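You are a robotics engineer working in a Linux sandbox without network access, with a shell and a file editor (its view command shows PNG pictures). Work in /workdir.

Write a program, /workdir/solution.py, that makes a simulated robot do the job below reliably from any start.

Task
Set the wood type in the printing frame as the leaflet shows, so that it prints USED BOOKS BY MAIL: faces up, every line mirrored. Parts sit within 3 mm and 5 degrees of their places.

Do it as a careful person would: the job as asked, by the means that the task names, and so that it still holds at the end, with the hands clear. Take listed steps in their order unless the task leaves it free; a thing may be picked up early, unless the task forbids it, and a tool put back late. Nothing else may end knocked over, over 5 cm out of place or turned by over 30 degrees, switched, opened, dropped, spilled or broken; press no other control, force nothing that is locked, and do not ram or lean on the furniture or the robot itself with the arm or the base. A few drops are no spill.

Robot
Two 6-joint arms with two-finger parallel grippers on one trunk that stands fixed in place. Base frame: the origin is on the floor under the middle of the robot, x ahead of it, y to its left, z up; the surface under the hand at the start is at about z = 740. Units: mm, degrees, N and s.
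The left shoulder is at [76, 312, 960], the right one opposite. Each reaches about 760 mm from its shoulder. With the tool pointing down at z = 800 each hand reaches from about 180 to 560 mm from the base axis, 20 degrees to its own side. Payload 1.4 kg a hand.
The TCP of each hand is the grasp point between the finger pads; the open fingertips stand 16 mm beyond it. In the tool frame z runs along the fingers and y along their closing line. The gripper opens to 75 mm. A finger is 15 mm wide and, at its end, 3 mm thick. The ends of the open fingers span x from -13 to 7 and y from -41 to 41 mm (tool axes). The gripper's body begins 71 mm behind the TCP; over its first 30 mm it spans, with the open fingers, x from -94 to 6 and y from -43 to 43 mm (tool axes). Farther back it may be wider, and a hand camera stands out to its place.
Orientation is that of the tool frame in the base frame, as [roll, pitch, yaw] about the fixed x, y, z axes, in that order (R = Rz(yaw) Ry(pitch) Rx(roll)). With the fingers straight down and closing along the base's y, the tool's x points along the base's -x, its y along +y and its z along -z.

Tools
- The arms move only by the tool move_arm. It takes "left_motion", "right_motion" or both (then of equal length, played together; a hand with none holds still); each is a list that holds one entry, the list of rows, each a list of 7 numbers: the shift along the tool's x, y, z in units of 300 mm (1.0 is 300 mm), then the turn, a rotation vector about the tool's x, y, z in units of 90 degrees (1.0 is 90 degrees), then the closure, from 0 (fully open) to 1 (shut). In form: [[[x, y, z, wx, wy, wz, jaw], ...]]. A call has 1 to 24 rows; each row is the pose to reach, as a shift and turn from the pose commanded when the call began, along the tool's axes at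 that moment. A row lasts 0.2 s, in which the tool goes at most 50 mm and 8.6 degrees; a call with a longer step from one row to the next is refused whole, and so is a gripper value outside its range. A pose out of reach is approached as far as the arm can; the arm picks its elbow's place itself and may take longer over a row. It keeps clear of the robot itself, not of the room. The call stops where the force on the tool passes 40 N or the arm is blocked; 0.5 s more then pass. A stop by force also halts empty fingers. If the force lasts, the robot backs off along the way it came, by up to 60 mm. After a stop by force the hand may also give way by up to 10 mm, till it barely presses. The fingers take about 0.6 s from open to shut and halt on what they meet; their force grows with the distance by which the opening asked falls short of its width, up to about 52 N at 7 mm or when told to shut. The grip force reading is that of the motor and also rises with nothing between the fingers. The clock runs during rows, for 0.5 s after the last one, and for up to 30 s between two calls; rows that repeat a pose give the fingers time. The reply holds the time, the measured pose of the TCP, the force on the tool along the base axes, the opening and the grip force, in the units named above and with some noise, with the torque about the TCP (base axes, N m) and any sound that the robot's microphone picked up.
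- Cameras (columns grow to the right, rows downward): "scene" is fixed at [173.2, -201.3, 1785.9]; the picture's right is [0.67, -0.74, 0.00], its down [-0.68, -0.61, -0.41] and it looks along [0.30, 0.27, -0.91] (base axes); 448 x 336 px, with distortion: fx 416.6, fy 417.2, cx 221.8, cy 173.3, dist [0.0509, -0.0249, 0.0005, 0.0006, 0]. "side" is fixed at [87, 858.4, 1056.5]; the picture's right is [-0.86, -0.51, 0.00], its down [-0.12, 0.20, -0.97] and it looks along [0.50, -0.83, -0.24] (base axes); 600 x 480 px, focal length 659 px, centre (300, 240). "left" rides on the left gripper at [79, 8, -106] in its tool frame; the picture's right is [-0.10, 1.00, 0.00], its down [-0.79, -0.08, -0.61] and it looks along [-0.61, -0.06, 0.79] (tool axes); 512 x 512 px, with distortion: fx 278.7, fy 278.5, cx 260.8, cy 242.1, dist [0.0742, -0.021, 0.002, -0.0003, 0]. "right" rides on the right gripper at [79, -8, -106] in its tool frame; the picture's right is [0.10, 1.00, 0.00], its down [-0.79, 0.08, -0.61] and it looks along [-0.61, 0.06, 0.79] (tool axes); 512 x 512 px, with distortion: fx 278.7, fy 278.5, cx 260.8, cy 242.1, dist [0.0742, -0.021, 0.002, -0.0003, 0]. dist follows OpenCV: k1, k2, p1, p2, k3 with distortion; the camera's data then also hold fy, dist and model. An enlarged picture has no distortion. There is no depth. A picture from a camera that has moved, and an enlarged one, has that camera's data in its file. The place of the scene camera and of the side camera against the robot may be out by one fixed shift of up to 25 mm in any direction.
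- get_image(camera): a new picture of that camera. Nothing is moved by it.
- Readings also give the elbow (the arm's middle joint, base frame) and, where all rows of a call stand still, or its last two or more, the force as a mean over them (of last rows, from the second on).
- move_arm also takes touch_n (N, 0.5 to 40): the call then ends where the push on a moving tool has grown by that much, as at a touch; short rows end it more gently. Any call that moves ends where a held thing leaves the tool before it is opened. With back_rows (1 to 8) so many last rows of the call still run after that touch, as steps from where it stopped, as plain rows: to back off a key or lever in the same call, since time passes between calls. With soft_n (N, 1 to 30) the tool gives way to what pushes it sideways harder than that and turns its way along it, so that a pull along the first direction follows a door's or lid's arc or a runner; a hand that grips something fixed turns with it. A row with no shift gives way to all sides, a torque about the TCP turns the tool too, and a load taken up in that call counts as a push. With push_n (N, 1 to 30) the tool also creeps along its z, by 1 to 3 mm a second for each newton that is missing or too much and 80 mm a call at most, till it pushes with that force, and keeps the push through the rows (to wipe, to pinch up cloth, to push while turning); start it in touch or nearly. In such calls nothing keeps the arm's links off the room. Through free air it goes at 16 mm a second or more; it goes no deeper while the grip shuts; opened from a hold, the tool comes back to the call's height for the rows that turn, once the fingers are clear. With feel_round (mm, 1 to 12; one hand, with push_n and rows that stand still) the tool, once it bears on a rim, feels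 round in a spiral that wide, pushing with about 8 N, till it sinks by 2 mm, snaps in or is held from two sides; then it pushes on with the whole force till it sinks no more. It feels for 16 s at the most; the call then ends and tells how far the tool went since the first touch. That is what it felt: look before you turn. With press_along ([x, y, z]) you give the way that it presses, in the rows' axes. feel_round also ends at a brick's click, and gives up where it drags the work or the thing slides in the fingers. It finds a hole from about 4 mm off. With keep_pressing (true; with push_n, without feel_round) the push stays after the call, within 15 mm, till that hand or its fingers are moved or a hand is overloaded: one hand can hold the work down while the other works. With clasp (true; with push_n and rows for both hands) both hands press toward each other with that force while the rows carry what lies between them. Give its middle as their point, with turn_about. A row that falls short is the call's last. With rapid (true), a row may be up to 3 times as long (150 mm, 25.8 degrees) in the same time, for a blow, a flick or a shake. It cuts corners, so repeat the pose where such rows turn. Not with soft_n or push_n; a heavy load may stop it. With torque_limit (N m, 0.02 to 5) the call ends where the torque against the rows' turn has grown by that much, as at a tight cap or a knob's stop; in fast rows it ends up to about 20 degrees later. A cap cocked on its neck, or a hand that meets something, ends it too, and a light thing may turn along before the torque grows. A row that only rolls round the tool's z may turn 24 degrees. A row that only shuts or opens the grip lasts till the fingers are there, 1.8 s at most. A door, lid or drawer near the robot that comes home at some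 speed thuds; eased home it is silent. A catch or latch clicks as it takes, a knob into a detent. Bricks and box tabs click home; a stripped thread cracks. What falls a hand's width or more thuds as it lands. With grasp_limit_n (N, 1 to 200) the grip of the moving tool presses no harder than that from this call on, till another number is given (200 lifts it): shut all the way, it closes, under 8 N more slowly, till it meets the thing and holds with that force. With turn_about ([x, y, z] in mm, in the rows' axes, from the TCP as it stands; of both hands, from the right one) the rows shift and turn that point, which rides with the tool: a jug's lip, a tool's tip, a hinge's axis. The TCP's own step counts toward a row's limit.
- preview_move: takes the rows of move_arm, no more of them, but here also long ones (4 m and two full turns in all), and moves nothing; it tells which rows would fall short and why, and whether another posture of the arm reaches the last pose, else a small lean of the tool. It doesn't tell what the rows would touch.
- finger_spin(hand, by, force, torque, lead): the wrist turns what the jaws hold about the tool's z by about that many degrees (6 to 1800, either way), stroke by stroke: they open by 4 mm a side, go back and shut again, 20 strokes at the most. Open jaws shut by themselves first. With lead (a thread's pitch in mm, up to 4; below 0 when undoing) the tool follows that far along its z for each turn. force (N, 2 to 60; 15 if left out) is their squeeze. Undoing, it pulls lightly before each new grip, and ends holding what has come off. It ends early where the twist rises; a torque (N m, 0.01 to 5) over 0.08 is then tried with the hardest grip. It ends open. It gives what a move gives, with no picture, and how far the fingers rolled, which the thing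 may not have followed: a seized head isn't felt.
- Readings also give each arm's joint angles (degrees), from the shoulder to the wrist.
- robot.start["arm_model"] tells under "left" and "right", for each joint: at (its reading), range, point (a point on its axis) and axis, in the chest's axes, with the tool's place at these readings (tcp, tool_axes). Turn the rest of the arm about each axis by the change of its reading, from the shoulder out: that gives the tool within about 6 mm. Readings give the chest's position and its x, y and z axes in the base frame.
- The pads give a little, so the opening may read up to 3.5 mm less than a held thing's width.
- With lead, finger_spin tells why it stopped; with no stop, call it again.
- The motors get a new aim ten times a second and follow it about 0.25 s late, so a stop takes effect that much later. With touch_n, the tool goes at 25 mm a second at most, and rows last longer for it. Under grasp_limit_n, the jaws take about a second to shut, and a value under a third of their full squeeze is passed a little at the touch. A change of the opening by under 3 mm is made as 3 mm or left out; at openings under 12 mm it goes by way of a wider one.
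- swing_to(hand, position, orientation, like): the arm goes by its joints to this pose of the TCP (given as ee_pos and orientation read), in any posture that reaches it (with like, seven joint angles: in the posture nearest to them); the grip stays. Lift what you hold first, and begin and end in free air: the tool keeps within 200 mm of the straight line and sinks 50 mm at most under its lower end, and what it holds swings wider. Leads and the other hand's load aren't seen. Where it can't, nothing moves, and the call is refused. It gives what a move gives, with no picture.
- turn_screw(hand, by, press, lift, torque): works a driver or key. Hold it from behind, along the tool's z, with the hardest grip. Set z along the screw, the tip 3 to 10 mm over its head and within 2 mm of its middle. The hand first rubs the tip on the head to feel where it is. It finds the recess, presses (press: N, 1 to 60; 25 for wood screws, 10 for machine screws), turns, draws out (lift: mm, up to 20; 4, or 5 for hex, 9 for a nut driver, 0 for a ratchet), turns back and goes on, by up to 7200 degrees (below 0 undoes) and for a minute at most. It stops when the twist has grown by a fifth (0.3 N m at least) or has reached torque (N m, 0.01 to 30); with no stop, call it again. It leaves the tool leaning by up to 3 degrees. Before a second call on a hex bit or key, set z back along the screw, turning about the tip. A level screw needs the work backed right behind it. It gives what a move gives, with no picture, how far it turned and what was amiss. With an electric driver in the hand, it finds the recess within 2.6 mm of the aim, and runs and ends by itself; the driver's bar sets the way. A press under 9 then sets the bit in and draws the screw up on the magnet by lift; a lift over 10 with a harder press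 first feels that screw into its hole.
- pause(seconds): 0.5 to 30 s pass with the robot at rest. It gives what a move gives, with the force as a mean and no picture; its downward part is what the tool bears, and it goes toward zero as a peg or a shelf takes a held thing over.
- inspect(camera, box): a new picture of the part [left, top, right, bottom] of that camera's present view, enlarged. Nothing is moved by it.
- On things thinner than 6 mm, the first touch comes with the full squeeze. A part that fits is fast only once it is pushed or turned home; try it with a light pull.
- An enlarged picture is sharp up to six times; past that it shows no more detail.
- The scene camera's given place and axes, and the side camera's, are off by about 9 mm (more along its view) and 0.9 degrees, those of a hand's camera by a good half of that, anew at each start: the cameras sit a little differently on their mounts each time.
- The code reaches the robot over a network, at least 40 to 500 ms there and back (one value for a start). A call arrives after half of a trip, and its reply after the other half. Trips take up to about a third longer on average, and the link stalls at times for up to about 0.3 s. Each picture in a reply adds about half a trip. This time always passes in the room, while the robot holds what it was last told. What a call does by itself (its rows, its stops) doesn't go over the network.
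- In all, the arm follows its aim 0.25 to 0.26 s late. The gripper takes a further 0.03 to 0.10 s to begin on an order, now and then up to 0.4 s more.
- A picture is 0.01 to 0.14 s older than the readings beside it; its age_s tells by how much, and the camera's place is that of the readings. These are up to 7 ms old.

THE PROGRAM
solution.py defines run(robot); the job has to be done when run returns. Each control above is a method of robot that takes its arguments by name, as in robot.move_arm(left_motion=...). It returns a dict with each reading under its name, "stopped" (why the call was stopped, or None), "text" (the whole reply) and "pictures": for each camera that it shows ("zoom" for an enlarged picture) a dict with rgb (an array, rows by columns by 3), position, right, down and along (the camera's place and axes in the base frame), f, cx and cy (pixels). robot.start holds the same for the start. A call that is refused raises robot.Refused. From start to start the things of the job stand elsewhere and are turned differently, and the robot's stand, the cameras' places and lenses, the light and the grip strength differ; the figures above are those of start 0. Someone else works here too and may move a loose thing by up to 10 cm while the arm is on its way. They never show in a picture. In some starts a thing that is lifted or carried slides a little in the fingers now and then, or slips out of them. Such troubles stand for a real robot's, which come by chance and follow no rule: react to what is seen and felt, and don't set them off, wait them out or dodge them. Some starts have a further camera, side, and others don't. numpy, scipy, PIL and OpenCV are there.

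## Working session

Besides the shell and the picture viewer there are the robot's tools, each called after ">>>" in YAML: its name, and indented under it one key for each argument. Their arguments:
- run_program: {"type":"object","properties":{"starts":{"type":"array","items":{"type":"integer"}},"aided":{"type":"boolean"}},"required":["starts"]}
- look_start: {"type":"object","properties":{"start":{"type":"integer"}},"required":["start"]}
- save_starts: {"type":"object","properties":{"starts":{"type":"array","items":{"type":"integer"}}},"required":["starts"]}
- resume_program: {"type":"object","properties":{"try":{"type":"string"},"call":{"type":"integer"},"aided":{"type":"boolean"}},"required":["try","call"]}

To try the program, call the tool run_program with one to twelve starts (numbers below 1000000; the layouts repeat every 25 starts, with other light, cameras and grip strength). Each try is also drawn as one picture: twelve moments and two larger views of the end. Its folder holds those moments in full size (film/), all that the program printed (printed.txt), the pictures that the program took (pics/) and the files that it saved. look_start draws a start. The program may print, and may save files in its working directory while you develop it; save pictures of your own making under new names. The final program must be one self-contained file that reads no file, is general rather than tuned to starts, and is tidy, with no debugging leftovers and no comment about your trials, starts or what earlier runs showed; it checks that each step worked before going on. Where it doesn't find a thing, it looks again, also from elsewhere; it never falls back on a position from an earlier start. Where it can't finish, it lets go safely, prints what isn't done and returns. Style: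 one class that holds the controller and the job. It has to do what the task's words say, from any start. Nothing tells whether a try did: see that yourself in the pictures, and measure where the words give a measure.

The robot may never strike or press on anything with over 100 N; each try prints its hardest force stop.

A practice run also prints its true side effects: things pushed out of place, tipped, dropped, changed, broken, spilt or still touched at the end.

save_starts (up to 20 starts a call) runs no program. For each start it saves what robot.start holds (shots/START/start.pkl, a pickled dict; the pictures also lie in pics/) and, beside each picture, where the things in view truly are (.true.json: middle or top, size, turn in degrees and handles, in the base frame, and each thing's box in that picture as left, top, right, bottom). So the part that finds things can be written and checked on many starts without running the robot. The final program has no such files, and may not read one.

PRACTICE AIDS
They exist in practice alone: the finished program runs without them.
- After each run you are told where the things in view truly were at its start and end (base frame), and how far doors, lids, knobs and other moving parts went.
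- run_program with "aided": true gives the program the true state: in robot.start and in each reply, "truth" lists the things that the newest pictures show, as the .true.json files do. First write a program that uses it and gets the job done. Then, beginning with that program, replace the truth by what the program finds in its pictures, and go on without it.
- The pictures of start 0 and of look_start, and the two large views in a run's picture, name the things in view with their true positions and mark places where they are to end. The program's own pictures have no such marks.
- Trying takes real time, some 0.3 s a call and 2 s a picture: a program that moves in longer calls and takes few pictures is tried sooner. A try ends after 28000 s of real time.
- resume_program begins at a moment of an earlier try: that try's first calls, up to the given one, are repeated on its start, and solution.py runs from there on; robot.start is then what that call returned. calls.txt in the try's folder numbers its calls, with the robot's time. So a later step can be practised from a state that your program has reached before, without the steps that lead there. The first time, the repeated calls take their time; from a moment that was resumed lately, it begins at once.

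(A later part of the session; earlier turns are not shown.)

```bash
cd /workdir && wc -l src/*.py dev/harness.py && cat src/a_geom.py
```

```text
  180 src/a_geom.py
  410 src/b_vision.py
  453 src/c_job.py
  490 src/d_blocks.py
  112 dev/harness.py
 1645 total
"""Sets wood type in a printing frame so that it prints USED BOOKS BY MAIL.

Lengths are in mm. A pose is a 4 x 4 matrix. The frame's x runs along its rows and its y toward
the HEAD rail; a block's x runs across its letter, its y toward the letter's top, its z to the face.
"""
from collections import Counter
from itertools import product
from types import SimpleNamespace as NS

import cv2
import numpy as np
from numpy.linalg import inv, norm
from scipy.optimize import least_squares
from scipy.spatial.transform import Rotation

# The forme as the leaflet shows it from above: each row's y, its blocks' depth, letters and widths.
LINES = [(58.6, 36, "*DESU*", (32, 27, 21, 24, 28, 32)),
         (0.0, 48, "SKOOB", (29, 33, 35, 35, 32)),
         (-58.6, 36, "LIAM YB", (22, 13, 29, 34, 15, 26, 25))]
SYMMETRIC = "*OI "
BODY_H, TYPE_H = 20.0, 23.0
FLOOR, RIM, WALL, HALF_ROW, PLAY = 7.0, 19.0, 14.0, 83.0, 0.6
TABLE = 740.0

# Mirrored outlines, in per cent of the half size of the letter.
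GLYPHS = {
    "*": "0,-93 -28,-44 -89,-46 -56,0 -89,46 -28,44 0,93 28,44 89,46 56,0 89,-46 28,-44",
    "A": "-100,-100 -63,100 63,100 100,-100 29,-100 23,-68 -23,-68 -29,-100/-17,-35 17,-35 0,70",
    "B": "-68,-91 -89,-76 -100,-49 -100,-25 -92,-6 -78,5 -55,11 -83,21 -95,34 -95,64 -85,82 -64,94 "
         "-34,100 100,100 100,-100 -21,-100 -46,-97/20,-66 20,-7 -10,-8 -20,-17 -20,-52 -12,-62/"
         "20,24 20,69 -4,69 -15,63 -15,33 -5,25",
    "D": "-78,-87 -95,-66 -100,-39 -100,61 -89,80 -68,93 -36,100 100,100 100,-100 -25,-100 -51,-97/"
         "18,-65 18,66 -12,63 -20,51 -20,-54 -12,-62",
    "E": "-100,-100 -100,-61 -1,-61 -1,-15 -90,-15 -90,23 -1,23 -1,61 -94,61 -94,100 100,100 100,-100",
    "I": "-100,-100 -100,100 100,100 100,-100",
    "K": "-100,-100 -48,8 -90,100 -13,100 23,22 23,100 100,100 100,-100 23,-100 23,-8 -20,-100",
    "L": "-100,-100 -100,-65 0,-65 0,100 100,100 100,-100",
    "M": "-100,-100 -100,100 -22,100 0,-24 22,100 100,100 100,-100 53,-100 53,38 23,-100 -23,-100 "
         "-53,38 -53,-100",
    "O": "-42,-97 -74,-87 -90,-73 -100,-50 -100,50 -90,75 -74,87 -42,97 0,100 42,97 74,87 90,75 "
         "100,50 100,-50 90,-73 74,-87 42,-97 0,-100/0,-64 14,-60 19,-50 19,50 14,60 0,64 -14,60 "
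         "-19,50 -19,-50 -14,-60",
    "S": "-31,-100 -67,-91 -86,-78 -100,-55 -100,-28 -91,-15 -77,-3 11,41 21,53 11,63 -6,64 -16,56 "
         "-16,42 -96,42 -96,56 -84,78 -62,92 -23,100 23,100 62,92 85,80 97,61 97,39 75,15 -9,-27 "
         "-19,-38 -19,-58 -3,-64 14,-61 19,-53 19,-25 99,-25 98,-58 85,-79 62,-92 22,-100",
    "U": "-75,-87 -93,-70 -100,-52 -100,100 -21,100 -21,-50 -14,-61 0,-64 14,-61 21,-50 21,100 "
         "100,100 100,-52 93,-70 75,-87 39,-97 0,-100 -39,-97",
    "Y": "-37,-100 -37,-33 -100,100 -23,100 0,35 23,100 100,100 37,-33 37,-100",
}

# Materials and their colours as log(red / green), log(blue / green).
GROUND, STEEL, BROWN, RED, WOOD, INK = range(6)
CHROMA = np.array([[-.3, -.15], [-.02, .05], [.26, -.2], [.95, -.12], [.23, -.5], [0, 0]])
PALE = np.array([.02, -.07])


# ---------------------------------------------------------------- geometry

def pose(R=np.eye(3), p=(0, 0, 0)):
    T = np.eye(4)
    T[:3, :3], T[:3, 3] = R, p
    return T


def shift(*p):
    return pose(p=p)


def rotation(vector):
    return cv2.Rodrigues(np.asarray(vector, float))[0]


def about(axis, degrees):
    return rotation(np.radians(degrees) * np.eye(3)["xyz".index(axis)])


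def turn_of(T):
    return Rotation.from_matrix(T[:3, :3]).as_rotvec(degrees=True)


def yaw_of(T):
    return np.degrees(np.arctan2(T[1, 0] - T[0, 1], T[0, 0] + T[1, 1]))


def tilt_of(T):
    return np.degrees(np.arccos(np.clip(T[2, 2], -1, 1)))


def apply(T, points):
    return np.asarray(points, float) @ T[:3, :3].T + T[:3, 3]


def nudge(T, d):
    """T shifted (mm) and turned (degrees) in its own axes."""
    return T @ pose(rotation(np.radians(d[3:])), d[:3])


def offset(A, B):
    """The nudge that takes A to B."""
    D = inv(A) @ B
    return np.r_[D[:3, 3], turn_of(D)]


def downward(yaw, tilt=0):
    """A hand's orientation: fingers down, then leaning away from the camera's side by tilt."""
    return about("z", yaw) @ np.diag([-1., 1., -1.]) @ about("y", -tilt)


def pinch_pose(R, point, height):
    """The hand's pose in orientation R with its pads over point and its fingertips down at height."""
    lowest = min((R @ [corner, 0, 16])[2] for corner in (-7, 6))
    return pose(R, np.r_[point - (R @ [-2, 0, 12])[:2], height - lowest])


def angle_about(axis, a, b):
    return np.arctan2(axis @ np.cross(a, b), a @ b - (a @ axis) * (b @ axis))


# ---------------------------------------------------------------- arm kinematics

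JOINTS = [0, 1, 3, 4, 5, 6]
JOINT_MARGIN = np.array([10, 5, 35, 3, 10, 5])      # a nearly straight elbow may snap through
ELBOW_LEAST = np.radians(33)
BEAM_FRONT, BEAM_TOP = 182.0, 895.0
HAND = np.array([*product((10, -94), (-48, 48), (-71, -150)), *product((98,), (-20, 20), (-90, -125)),
                 (0, -61, -90), (0, 61, -90)])


def make_chain(model, chest):
    axes = np.array(model["axis"])[JOINTS] @ chest[:3, :3].T
    axes /= norm(axes, axis=1, keepdims=True)
    points = apply(chest, np.array(model["point"])[JOINTS])
    tip = chest @ pose(Rotation.from_matrix(np.transpose(model["tool_axes"])).as_matrix(), model["tcp"])
    return NS(at=np.radians(model["at"])[JOINTS], limits=np.radians(model["range"])[JOINTS], axes=axes,
              points=points, tip=tip, wrist=points[4] + axes[4] * (axes[4] @ (points[5] - points[4])))


def forward(chain, q):
    """The tool's pose, and the lever (m) of the hand's weight about each joint."""
    T, axes, points = np.eye(4), [], []
    for axis, point, angle in zip(chain.axes, chain.points, q - chain.at):
        axes.append(T[:3, :3] @ axis)
        points.append(apply(T, point))
        R = rotation(axis * angle)
        T = T @ pose(R, point - R @ point)
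    T = T @ chain.tip
    axes, reach = np.array(axes), apply(T, [-40, 0, -110]) - np.array(points)
    return T, (axes[:, 1] * reach[:, 0] - axes[:, 0] * reach[:, 1]) / 1000


def inverse(chain, T):
    """Joint angles for a pose of the tool, elbow up; the arm is stretched out if that is too far."""
    (swivel, pitch, _, _, lean, roll), (base, shoulder, elbow, knuckle, _, _) = chain.axes, chain.points
    M = T @ inv(chain.tip)
    wrist = apply(M, chain.wrist) - base
    d1 = angle_about(swivel, chain.wrist - base, wrist)
    back = rotation(-swivel * d1)
    R = back @ M[:3, :3]
    now = angle_about(lean, pitch, roll)
    d5 = np.sign(now) * np.arccos(np.clip(pitch @ R @ roll, -1, 1)) - now
    d234 = angle_about(pitch, rotation(lean * d5) @ roll, R @ roll)
    d6 = angle_about(roll, lean, rotation(-lean * d5) @ rotation(-pitch * d234) @ R @ lean)
    span = back @ wrist + base + rotation(pitch * d234) @ (knuckle - chain.wrist) - shoulder
    upper, fore = elbow - shoulder, knuckle - elbow
    now = angle_about(pitch, upper, fore)
    cosine = (span @ span - upper @ upper - fore @ fore) / (2 * norm(upper) * norm(fore))
    d3 = np.sign(now) * np.arccos(np.clip(cosine, -1, 1)) - now
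    d2 = angle_about(pitch, upper + rotation(pitch * d3) @ fore, span)
    return (chain.at + [d1, d2, d3, d234 - d2 - d3, d5, d6] + np.pi) % (2 * np.pi) - np.pi


def joint_error(chain, flaws, q):
    """True minus read joint angles: a fixed offset plus the sag under the hand's weight."""
    return np.radians(flaws[:6] + np.r_[0, flaws[6:9], 0, 0] * forward(chain, q)[1])


def true_pose(chain, flaws, q, T):
    """Where something on the hand truly is that the readings put at T; the last flaws shift the whole arm."""
    return shift(*flaws[9:]) @ forward(chain, q + joint_error(chain, flaws, q))[0] @ inv(forward(chain, q)[0]) @ T
```

```bash
cd /workdir && cat src/b_vision.py
```

```text
# ---------------------------------------------------------------- models of the things

def line_points(a, b, step, margin):
    length = norm(b - a)
    count = int(round((length - 2 * margin) / step))
    if count < 1:
        count, margin = 1, 0
    along = margin + (np.arange(count) + .5) / count * (length - 2 * margin)
    return np.hstack([a + np.outer(along / length, b - a), np.tile((b - a) / length, (count, 1))])


def make_shape(boxes, step, bevel, glyph=(), ink=INK):
    """Boxes (low corner, high corner, material) and a raised letter, with points along their edges."""
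    low, high = (np.array([box[k] for box in boxes], float) for k in (0, 1))
    points = []
    for (lo, hi), axis, corner in product(zip(low, high), range(3), range(4)):
        a = np.where([(corner >> ((k - axis - 1) % 3)) & 1 for k in range(3)], hi - bevel, lo + bevel)
        b = a.copy()
        a[axis], b[axis] = lo[axis], hi[axis]
        points.append(line_points(a, b, min(step, (hi[axis] - lo[axis]) / 5), 1.2))
    face = None
    if glyph:
        face = np.zeros((501, 501), np.uint8)
        cv2.fillPoly(face, [np.round((g * 10 + 250) * 16).astype(np.int32) for g in glyph], ink, shift=4)
        for outline, z in product(glyph, (BODY_H, TYPE_H)):
            points += [line_points(np.r_[a, z], np.r_[b, z], step, .3)
                       for a, b in zip(outline, np.roll(outline, -1, 0))]
    points = np.vstack(points)
    return NS(low=low, high=high, stuff=np.array([box[2] for box in boxes]), glyph=glyph, face=face, foot=0,
              corners=np.array(list(product(*zip(low.min(0), high.max(0))))),
              points=points[:, :3], tangents=points[:, 3:])


def frame_shape():
    x, y, inner = HALF_ROW + WALL, 91, 77
    boxes = [((-x, -y, 4), (x, y, FLOOR), STEEL),
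             ((-x, -y, FLOOR), (-HALF_ROW, y, RIM), STEEL), ((HALF_ROW, -y, FLOOR), (x, y, RIM), STEEL)]
    for near, far, stuff in ((-y, -inner, STEEL), (-40.3, -24.3, BROWN), (24.3, 40.3, BROWN), (inner, y, RED)):
        boxes.append(((-HALF_ROW, near, FLOOR), (HALF_ROW, far, RIM), stuff))
    return make_shape(boxes, 4, .15)


def forme_shape(frame, slots):
    """The frame and the blocks that are set in it as one shape."""
    forme = NS(**vars(frame))
    forme.face, forme.foot = np.zeros((2001, 2001), np.uint8), FLOOR
    for slot in slots:
        if slot.seat is not None:
            place = slot.seat[:3, 3]
            for name, moved in (("low", place), ("high", place), ("points", place), ("tangents", 0), ("stuff", 0)):
                setattr(forme, name, np.concatenate([getattr(forme, name), getattr(slot.shape, name) + moved]))
            if slot.shape.glyph:
                column, row = np.round(place[:2] * 10 + 750).astype(int)
                forme.face[row:row + 501, column:column + 501] |= slot.shape.face
    return forme


def block_shape(letter, width, depth):
    size = np.array([width - 4, depth - 5]) / 200
    glyph = [np.array([point.split(",") for point in outline.split()], float) * size
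             for outline in GLYPHS.get(letter, "").split("/") if outline]
    box = ((-width / 2, -depth / 2, 0), (width / 2, depth / 2, BODY_H), WOOD)
    shape = make_shape([box], 2, .2, glyph, RED if letter == "*" else INK)
    shape.letter, shape.width, shape.depth = letter, width, depth
    shape.name = {"*": "star", " ": "blank"}.get(letter, ("large " if depth > 40 else "") + letter)
    return shape


def middle(block):
    return apply(block.T, [0, 0, BODY_H / 2])


def without(items, item):
    """The list without the first occurrence of that very item."""
    k = next((k for k, other in enumerate(items) if other is item), len(items))
    return items[:k] + items[k + 1:]


def finger_points(opening, sign, grow=0.0):
    """The corners of one finger in the tool's axes."""
    section = [(6, 0, 16), (-7, 0, 16), (6, 4, 16), (-7, 4, 16), (6, 0, -60), (6, 28, -60), (-80, 0, -60), (-80, 28, -60)]
    return np.array([(x + grow * np.sign(x), sign * (opening / 2 + y + (grow if y else -grow)), z + grow)
                     for x, y, z in section])


def cast(bodies, eye, directions):
    """Distance, material and face of the first surface that each ray meets."""
    count = len(directions)
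    best, stuff, face = np.full(count, np.inf), np.full(count, GROUND), np.zeros(count, int)
    for k, body in enumerate(bodies):
        shape, R = body.shape, body.T[:3, :3]
        start, way = (eye - body.T[:3, 3]) @ R, directions @ R
        way = np.where(np.abs(way) < 1e-9, 1e-9, way)
        a, b = (shape.low - start) / way[:, None], (shape.high - start) / way[:, None]
        near = np.minimum(a, b)
        t = near.max(2)
        t[(t > np.maximum(a, b).min(2)) | (t < 0)] = np.inf
        rows, box = np.arange(count), t.argmin(1)
        hit = t[rows, box] < best
        best[hit], stuff[hit] = t[rows, box][hit], shape.stuff[box][hit]
        face[hit] = (near[rows, box].argmax(1) + 3 * box + 30 * k + 1)[hit]
        if shape.face is not None:
            half = len(shape.face) // 2
            t = (shape.foot + np.linspace(TYPE_H, BODY_H, 9) - start[2]) / way[:, 2:]
            cell = np.clip(np.round((start[:2] + t[..., None] * way[:, None, :2]) * 10 + half), 0, 2 * half).astype(int)
            ink = shape.face[cell[..., 1], cell[..., 0]]
            t = np.where((ink > 0) & (t > 0), t, np.inf).min(1)
            hit = t <= np.minimum(best + 1e-6, 1e9)
            best[hit], stuff[hit], face[hit] = t[hit], ink.max(1)[hit], -1
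    return best, stuff, face


# ---------------------------------------------------------------- pictures

def camera_pose(picture):
    axes = np.transpose([picture["right"], picture["down"], picture["along"]])
    return pose(Rotation.from_matrix(axes).as_matrix(), picture["position"])


def make_view(picture, T, gain):
    rgb = (np.asarray(picture["rgb"]) * gain).astype(np.float32)
    return NS(rgb=rgb, T=T, f=float(picture["f"]), c=np.array([picture["cx"], picture["cy"]]) - .5,
              free=np.ones(rgb.shape[:2], np.float32))


def project(view, points):
    C = apply(inv(view.T), points)
    return C[..., :2] / np.maximum(C[..., 2:], 1e-3) * view.f + view.c


def rays(view, uv):
    way = np.concatenate([(uv - view.c) / view.f, np.ones(uv.shape[:-1] + (1,))], -1) @ view.T[:3, :3].T
    return way / norm(way, axis=-1, keepdims=True)


def sample(image, uv):
    uv = uv.astype(np.float32)
    return cv2.remap(image, uv[..., 0], uv[..., 1], cv2.INTER_LINEAR, borderMode=cv2.BORDER_CONSTANT)


def blank_out(view, points):
    hull = cv2.convexHull(np.clip(project(view, points), -1e4, 1e4).astype(np.int32))
    cv2.fillConvexPoly(view.free, hull, 0)


def chroma(rgb):
    return np.log((rgb[..., ::2] + 4) / (rgb[..., 1:2] + 4))


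def white_balance(rgb):
    """Gains that give the picture's bright parts the colour of the pale table."""
    pixels = np.asarray(rgb, np.float32).reshape(-1, 3)
    pixels = pixels[pixels.max(1) < 250]
    cast_off = np.median(chroma(pixels[pixels[:, 1] >= np.percentile(pixels[:, 1], 70)]), 0) - PALE
    return np.exp(-np.insert(np.clip(cast_off, -.25, .25), 1, 0))


def woodness(rgb):
    """1 on bare wood, 0 on ink, steel, trays and table."""
    red, blue = np.moveaxis(chroma(rgb), -1, 0)
    return np.clip(np.minimum.reduce([(-blue - .12) / .25, (red + .15) / .17, (.75 - red) / .2]), 0, 1)


def rectify(view, centre, half, res):
    """The picture as a level map about centre, and where that map is valid."""
    ticks = np.arange(-int(half / res), int(half / res) + 1) * res
    x, y = np.meshgrid(ticks, ticks)
    uv = project(view, np.stack([x, y, 0 * x], -1) + centre)
    pixels = view.f * res / norm(centre - view.T[:3, 3])
    image = cv2.GaussianBlur(view.rgb, (0, 0), pixels / 2.5) if pixels > 1.3 else view.rgb
    return sample(image, uv), sample(view.free, uv) > .99


# ---------------------------------------------------------------- fitting a model's edges

def visible_edges(view, body, others, held):
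    """The model's edge points that show cleanly, with the materials on their two sides."""
    points, eye = body.shape.points, view.T[:3, 3]
    uv = project(view, apply(body.T, points))
    distance = norm(apply(body.T, points) - eye, axis=1)
    tangent = project(view, apply(body.T, points + .1 * body.shape.tangents)) - uv
    size = norm(tangent, axis=1)
    normal = tangent[:, ::-1] * [1, -1] / np.maximum(size, 1e-9)[:, None]
    keep = (uv > 4).all(1) & (uv < np.array(view.free.shape[::-1]) - 5).all(1) & (size > .025 * view.f / distance)
    if not held:
        keep &= sample(view.free, uv[None])[0] > .99
    i = np.flatnonzero(keep)
    near = .45 * view.f / distance[i]
    far = np.maximum(2.2, near * 1.5)
    probes = uv[i] + np.stack([-far, -near, 0 * near, near, far])[..., None] * normal[i]
    depth, stuff, face = (a.reshape(5, -1) for a in cast([body, *others], eye, rays(view, probes).reshape(-1, 3)))
    clean = (depth[2] > distance[i] - 1.3) & (stuff[0] == stuff[1]) & (stuff[3] == stuff[4]) & (face[1] != face[3])
    clean &= (stuff[1] != stuff[3]) | ((face[0] == face[1]) & (face[3] == face[4]))
    before, after = stuff[1][clean], stuff[3][clean]
    return NS(points=points[i[clean]], normal=normal[i[clean]],
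              change=CHROMA[after] - CHROMA[before], wood_side=1 * (after == WOOD) - (before == WOOD))


def find_edges(view, uv, edges, reach):
    """For each point, the way along its normal to the picture's best matching edge, and a weight."""
    step = max(.5, reach / 12)
    count = int(np.ceil(reach / step)) + 4
    ticks = np.arange(-count, count + 1) * step
    normal = edges.normal[:, None]
    line = uv[:, None] + ticks[:, None] * normal
    profile = np.mean([sample(view.rgb, line + k * step * normal[..., ::-1] * [1, -1]) for k in (-3, -1.5, 0, 1.5, 3)], 0)
    profile = cv2.blur(profile, (3, 1))
    slope = norm(profile[:, 5:-3] - profile[:, 3:-5], axis=2) / 2
    power = (edges.change ** 2).sum(1)
    plain = (power < .12) & (edges.wood_side == 0)
    seen = chroma(profile[:, 8:]) - chroma(profile[:, :-8])
    match = (seen * edges.change[:, None]).sum(2) / np.maximum(power, 1e-3)[:, None] * 1.6
    wood, light, side = woodness(profile), np.log(profile[..., 1] + 4), edges.wood_side[:, None]
    brighter = (light[:, 8:] - light[:, :-8]) * side / .6
    match = np.maximum.reduce([np.clip(match, 0, 1) ** 2, np.clip((wood[:, 8:] - wood[:, :-8]) * side * 1.3, 0, 1) ** 2,
                               np.clip(brighter, 0, 1) ** 2 * np.where(side > 0, wood[:, 8:], wood[:, :-8])])
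    match[plain] = 1
    ticks = ticks[4:-4]
    score = np.sqrt(slope / (profile[:, 4:-4].mean(2) + 25)) * match * np.exp(-.5 * (ticks / reach) ** 2)
    score[:, 1:-1] *= (slope[:, 1:-1] >= slope[:, 2:]) & (slope[:, 1:-1] >= slope[:, :-2])
    rows, peak = np.arange(len(uv)), score[:, 1:-1].argmax(1) + 1
    before, top, after = (slope[rows, peak + k] for k in (-1, 0, 1))
    way = ticks[peak] + step * np.clip(.5 * (before - after) / np.minimum(before - 2 * top + after, -1e-6), -1, 1)
    weight = np.clip(score[rows, peak] / .25, 0, 1) ** 2 * np.where(plain, .25 if reach < 4 else .02, 1)
    return way, weight, plain


def fit(view, shape, T, sigma, reach, others=(), held=False):
    """Move a model from T till its edges lie on the picture's.

    sigma tells how far T may be off (mm, degrees), reach how far (mm) edges are sought. The score is the
    share of the coloured edges that were found where the model has them.
    """
    body = NS(shape=shape, T=T.copy(), score=0., info=None)
    prior = np.diag(1 / np.square(sigma, dtype=float))
    scale = view.f / norm(T[:3, 3] - view.T[:3, 3])
    reach = max(2., reach * scale)
    for window in [*np.geomspace(reach, 2, 2 + int(2 * np.log2(reach / 2))), 2]:
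        edges = visible_edges(view, body, others, held)
        if len(edges.points) < 10:
            return body
        normal = edges.normal
        uv = project(view, apply(body.T, edges.points))
        way, weight, plain = find_edges(view, uv, edges, window)
        goal = (uv * normal).sum(1) + way
        for spread in window / np.arange(1, 5):
            C = apply(inv(view.T) @ body.T, edges.points)
            miss = goal - (project(view, apply(body.T, edges.points)) * normal).sum(1)
            pull = np.c_[normal, -(normal * C[:, :2]).sum(1) / C[:, 2]] * (view.f / C[:, 2:])
            pull = pull @ view.T[:3, :3].T @ body.T[:3, :3]
            J = np.c_[pull, np.radians(np.cross(edges.points, pull))]
            w = weight / (1 + (miss / spread) ** 2) ** 2 / (2 * spread) ** 2
            body.info = J.T @ (J * w[:, None]) + prior
            body.T = nudge(body.T, np.linalg.solve(body.info, J.T @ (w * miss) - prior @ offset(T, body.T)))
    found = (np.abs(miss) < max(1, .35 * scale)) * np.minimum(1, 2 * weight)
    body.score = found[~plain].sum() / max(8, (~plain).sum())
    return body


def best_fit(view, shape, guesses, sigma, others=(), held=False):
    """Fit from one (pose, reach) guess after another till one fits well. Later ones have to be clearly better."""
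    best = None
    for T, reach in guesses:
        found = fit(view, shape, T, sigma, reach, others, held)
        if best is None or found.score > best.score + .05:
            best = found
        if best.score > .85:
            break
    return best


def face_match(view, block, others):
    """How well the wood and the ink on a block's face show where they should, from 0 to 1."""
    low, high = block.shape.low[0] + .8, block.shape.high[0] - .8
    x, y = np.meshgrid(np.linspace(low[0], high[0], 24), np.linspace(low[1], high[1], 24))
    points = apply(block.T, np.c_[x.ravel(), y.ravel(), np.full(x.size, BODY_H)])
    uv = project(view, points)
    depth, stuff, _ = cast([block, *others], view.T[:3, 3], rays(view, uv))
    shown = (sample(view.free, uv[None])[0] > .99) & (depth > norm(points - view.T[:3, 3], axis=1) - 6)
    wood = woodness(sample(view.rgb, uv[None])[0])
    shares = [share[shown & part] for share, part in ((wood, stuff == WOOD), (1 - wood, stuff != WOOD))]
    return min([share.mean() for share in shares if len(share) > 40], default=0)


# ---------------------------------------------------------------- finding things

TIPPED = [about("x", 90), about("x", -90), about("y", 90), about("y", -90), about("x", 180)]


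def match_frame(view, centre, half, yaws):
    """The likeliest poses of the frame about centre, by its red rail and brown reglets."""
    res = 2.5
    image, valid = rectify(view, centre + [0, 0, RIM - 2], half + 140, res)
    redness = np.where(valid, np.clip(chroma(image)[..., 0], -.15, .7) * (1 - woodness(image)), 0).astype(np.float32)
    x, y = np.meshgrid(*[np.arange(-56, 57) * res] * 2)
    found = []
    for yaw in yaws:
        u, v, _ = np.moveaxis(np.stack([x, y, 0 * x], -1) @ about("z", yaw), -1, 0)
        inside = (np.abs(u) < HALF_ROW + WALL) & (np.abs(v) < 97)
        template = (np.abs(u) < HALF_ROW) * (.7 * (np.abs(v - 84) < 7) + .33 * (np.abs(np.abs(v) - 32.3) < 8))
        template = (template - template[inside].mean()) * inside
        scores = cv2.matchTemplate(redness, template.astype(np.float32), cv2.TM_CCORR)
        for row, column in np.argwhere(scores >= cv2.dilate(scores, np.ones((17, 17)))):
            place = centre + np.r_[(np.array([column, row]) - len(scores) // 2) * res, 0]
            found.append((scores[row, column], pose(about("z", yaw), place)))
    distinct = []
    for _, T in sorted(found, key=lambda item: -item[0])[:60]:
        if all(norm(offset(T, other) * [.5, 1, 1, 2, 2, 2]) > 25 for other in distinct):
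            distinct.append(T)
    return distinct


def match_blocks(view, centre, half, options):
    """Rank (shape, orientation) options for a block that rests near centre by the pattern of its wood."""
    res, size = 1.25, 34
    eye, level = view.T[:3, 3], centre + [0, 0, BODY_H]
    steps = int(half / res)
    image, valid = rectify(view, level, (size + steps + .5) * res, res)
    wood = np.where(valid, woodness(image), .15).astype(np.float32)
    side = 2 * size + 1
    patches = np.lib.stride_tricks.sliding_window_view(wood, (side, side)).reshape(-1, side * side)

    def on_map(T, points):
        way = apply(T, points) - eye
        spot = (eye + way * ((level[2] - eye[2]) / way[:, 2:]) - level)[:, :2] / res + size
        return np.round((spot * 2 + .5) * 16).astype(np.int32)

    poses, templates, masks = [], [], []
    for shape, R in options:
        T = pose(R, centre - R @ [0, 0, BODY_H / 2])
        T[2, 3] += centre[2] - apply(T, shape.corners)[:, 2].min()
        canvas = np.zeros((2 * side, 2 * side), np.uint8)
        cv2.fillConvexPoly(canvas, cv2.convexHull(on_map(T, shape.corners)), 255, shift=4)
        masks.append(cv2.dilate(canvas[::2, ::2], np.ones((7, 7))).ravel() > 0)
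        if shape.glyph and R[:, 2] @ (eye - T[:3, 3]) > BODY_H * 2:
            for z in (BODY_H + 1, TYPE_H):
                cv2.fillPoly(canvas, [on_map(T, np.c_[g, np.full(len(g), z)]) for g in shape.glyph], 0, shift=4)
        templates.append(cv2.blur(cv2.resize(canvas, (side, side), interpolation=cv2.INTER_AREA), (3, 3)).ravel())
        poses.append(T)
    masks, templates = np.array(masks, np.float32), np.array(templates, np.float32)
    areas = masks.sum(1, keepdims=True)
    templates = (templates - (templates * masks).sum(1, keepdims=True) / areas) * masks
    spread = masks @ (patches ** 2).T - (masks @ patches.T) ** 2 / areas
    scores = templates @ patches.T / norm(templates, axis=1, keepdims=True) / np.sqrt(np.maximum(spread, .02 * areas))
    ranked = []
    for k in np.argsort(-scores.max(1)):
        row, column = divmod(scores[k].argmax(), 2 * steps + 1)
        ranked.append(NS(shape=options[k][0], score=scores[k].max(),
                         T=shift((column - steps) * res, (row - steps) * res, 0) @ poses[k]))
    return ranked


def recognise(view, centre, half, options, others):
    """The block that best explains the picture near centre, or None."""
    tried = []
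    ranked = match_blocks(view, centre, half, options)
    for guess in ranked:
        if len(tried) == 4 or guess.score < max(.4, ranked[0].score - .12):
            break
        if any(b.shape is guess.shape and norm(offset(b.T, guess.T)[3:]) < 25 for b in tried):
            continue
        block = fit(view, guess.shape, guess.T, [8, 8, 5, 2, 2, 10], 3, others)
        block.rank = block.score + guess.score
        tried.append(block)
    best = max(tried, key=lambda b: b.rank, default=None)
    return best if best and best.score > .6 else None


def in_full_view(view, block):
    """Whether a block shows whole, and from high enough up for its letter to be read."""
    way = view.T[:3, 3] - middle(block)
    shown = sample(view.free, project(view, apply(block.T, block.shape.points))[None])
    return way[2] > .6 * norm(way) and shown.mean() > .85


def wood_patches(view, centre, half):
    """The middles of the patches of wood in a picture that are about the size of a block."""
    res = 1.5
    image, valid = rectify(view, centre + [0, 0, BODY_H - 4], half, res)
    mask = cv2.morphologyEx(((woodness(image) > .6) & valid).astype(np.uint8), cv2.MORPH_CLOSE, np.ones((5, 5)))
    _, _, stats, _ = cv2.connectedComponentsWithStats(mask)
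    middles = []
    for x, y, w, h, area in stats[1:]:
        if area * res ** 2 > 80 and 12 < max(w, h) * res < 150:
            columns, rows = (int(np.ceil(extent * res / 75)) for extent in (w, h))
            for i, j in product(range(columns), range(rows)):
                cell = np.array([x + w * (i + .5) / columns, y + h * (j + .5) / rows]) - len(mask) / 2
                middles.append(centre + np.r_[cell * res, 0])
    return middles


def fingertips(view, guesses):
    """The pixels of the two dark fingertips against a bright ground, or None."""
    grey = cv2.GaussianBlur(view.rgb.mean(2), (0, 0), .8)
    scale = view.f / 150
    tips = []
    for u, v in guesses:
        left, right = (int(np.clip(u + k * 11 * scale, 0, grey.shape[1])) for k in (-1, 1))
        top, bottom = (int(np.clip(v + k * scale, 0, grey.shape[0])) for k in (-14, 18))
        patch = grey[top:bottom, left:right]
        dark, bright = np.percentile(patch[-3:], 5), np.median(patch[:10])
        _, labels = cv2.connectedComponents((patch < (dark + bright) / 2).astype(np.uint8))
        finger = labels == labels[-1, patch[-1].argmin()]
        row = np.flatnonzero(finger.any(1))[0]
        if bright < 1.7 * dark or row < 3 or row > len(patch) - 8:
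            return None
        tips.append([left + np.argwhere(finger[row:row + int(.6 * scale) + 1])[:, 1].mean(), top + row - .5])
    return np.array(tips)
```

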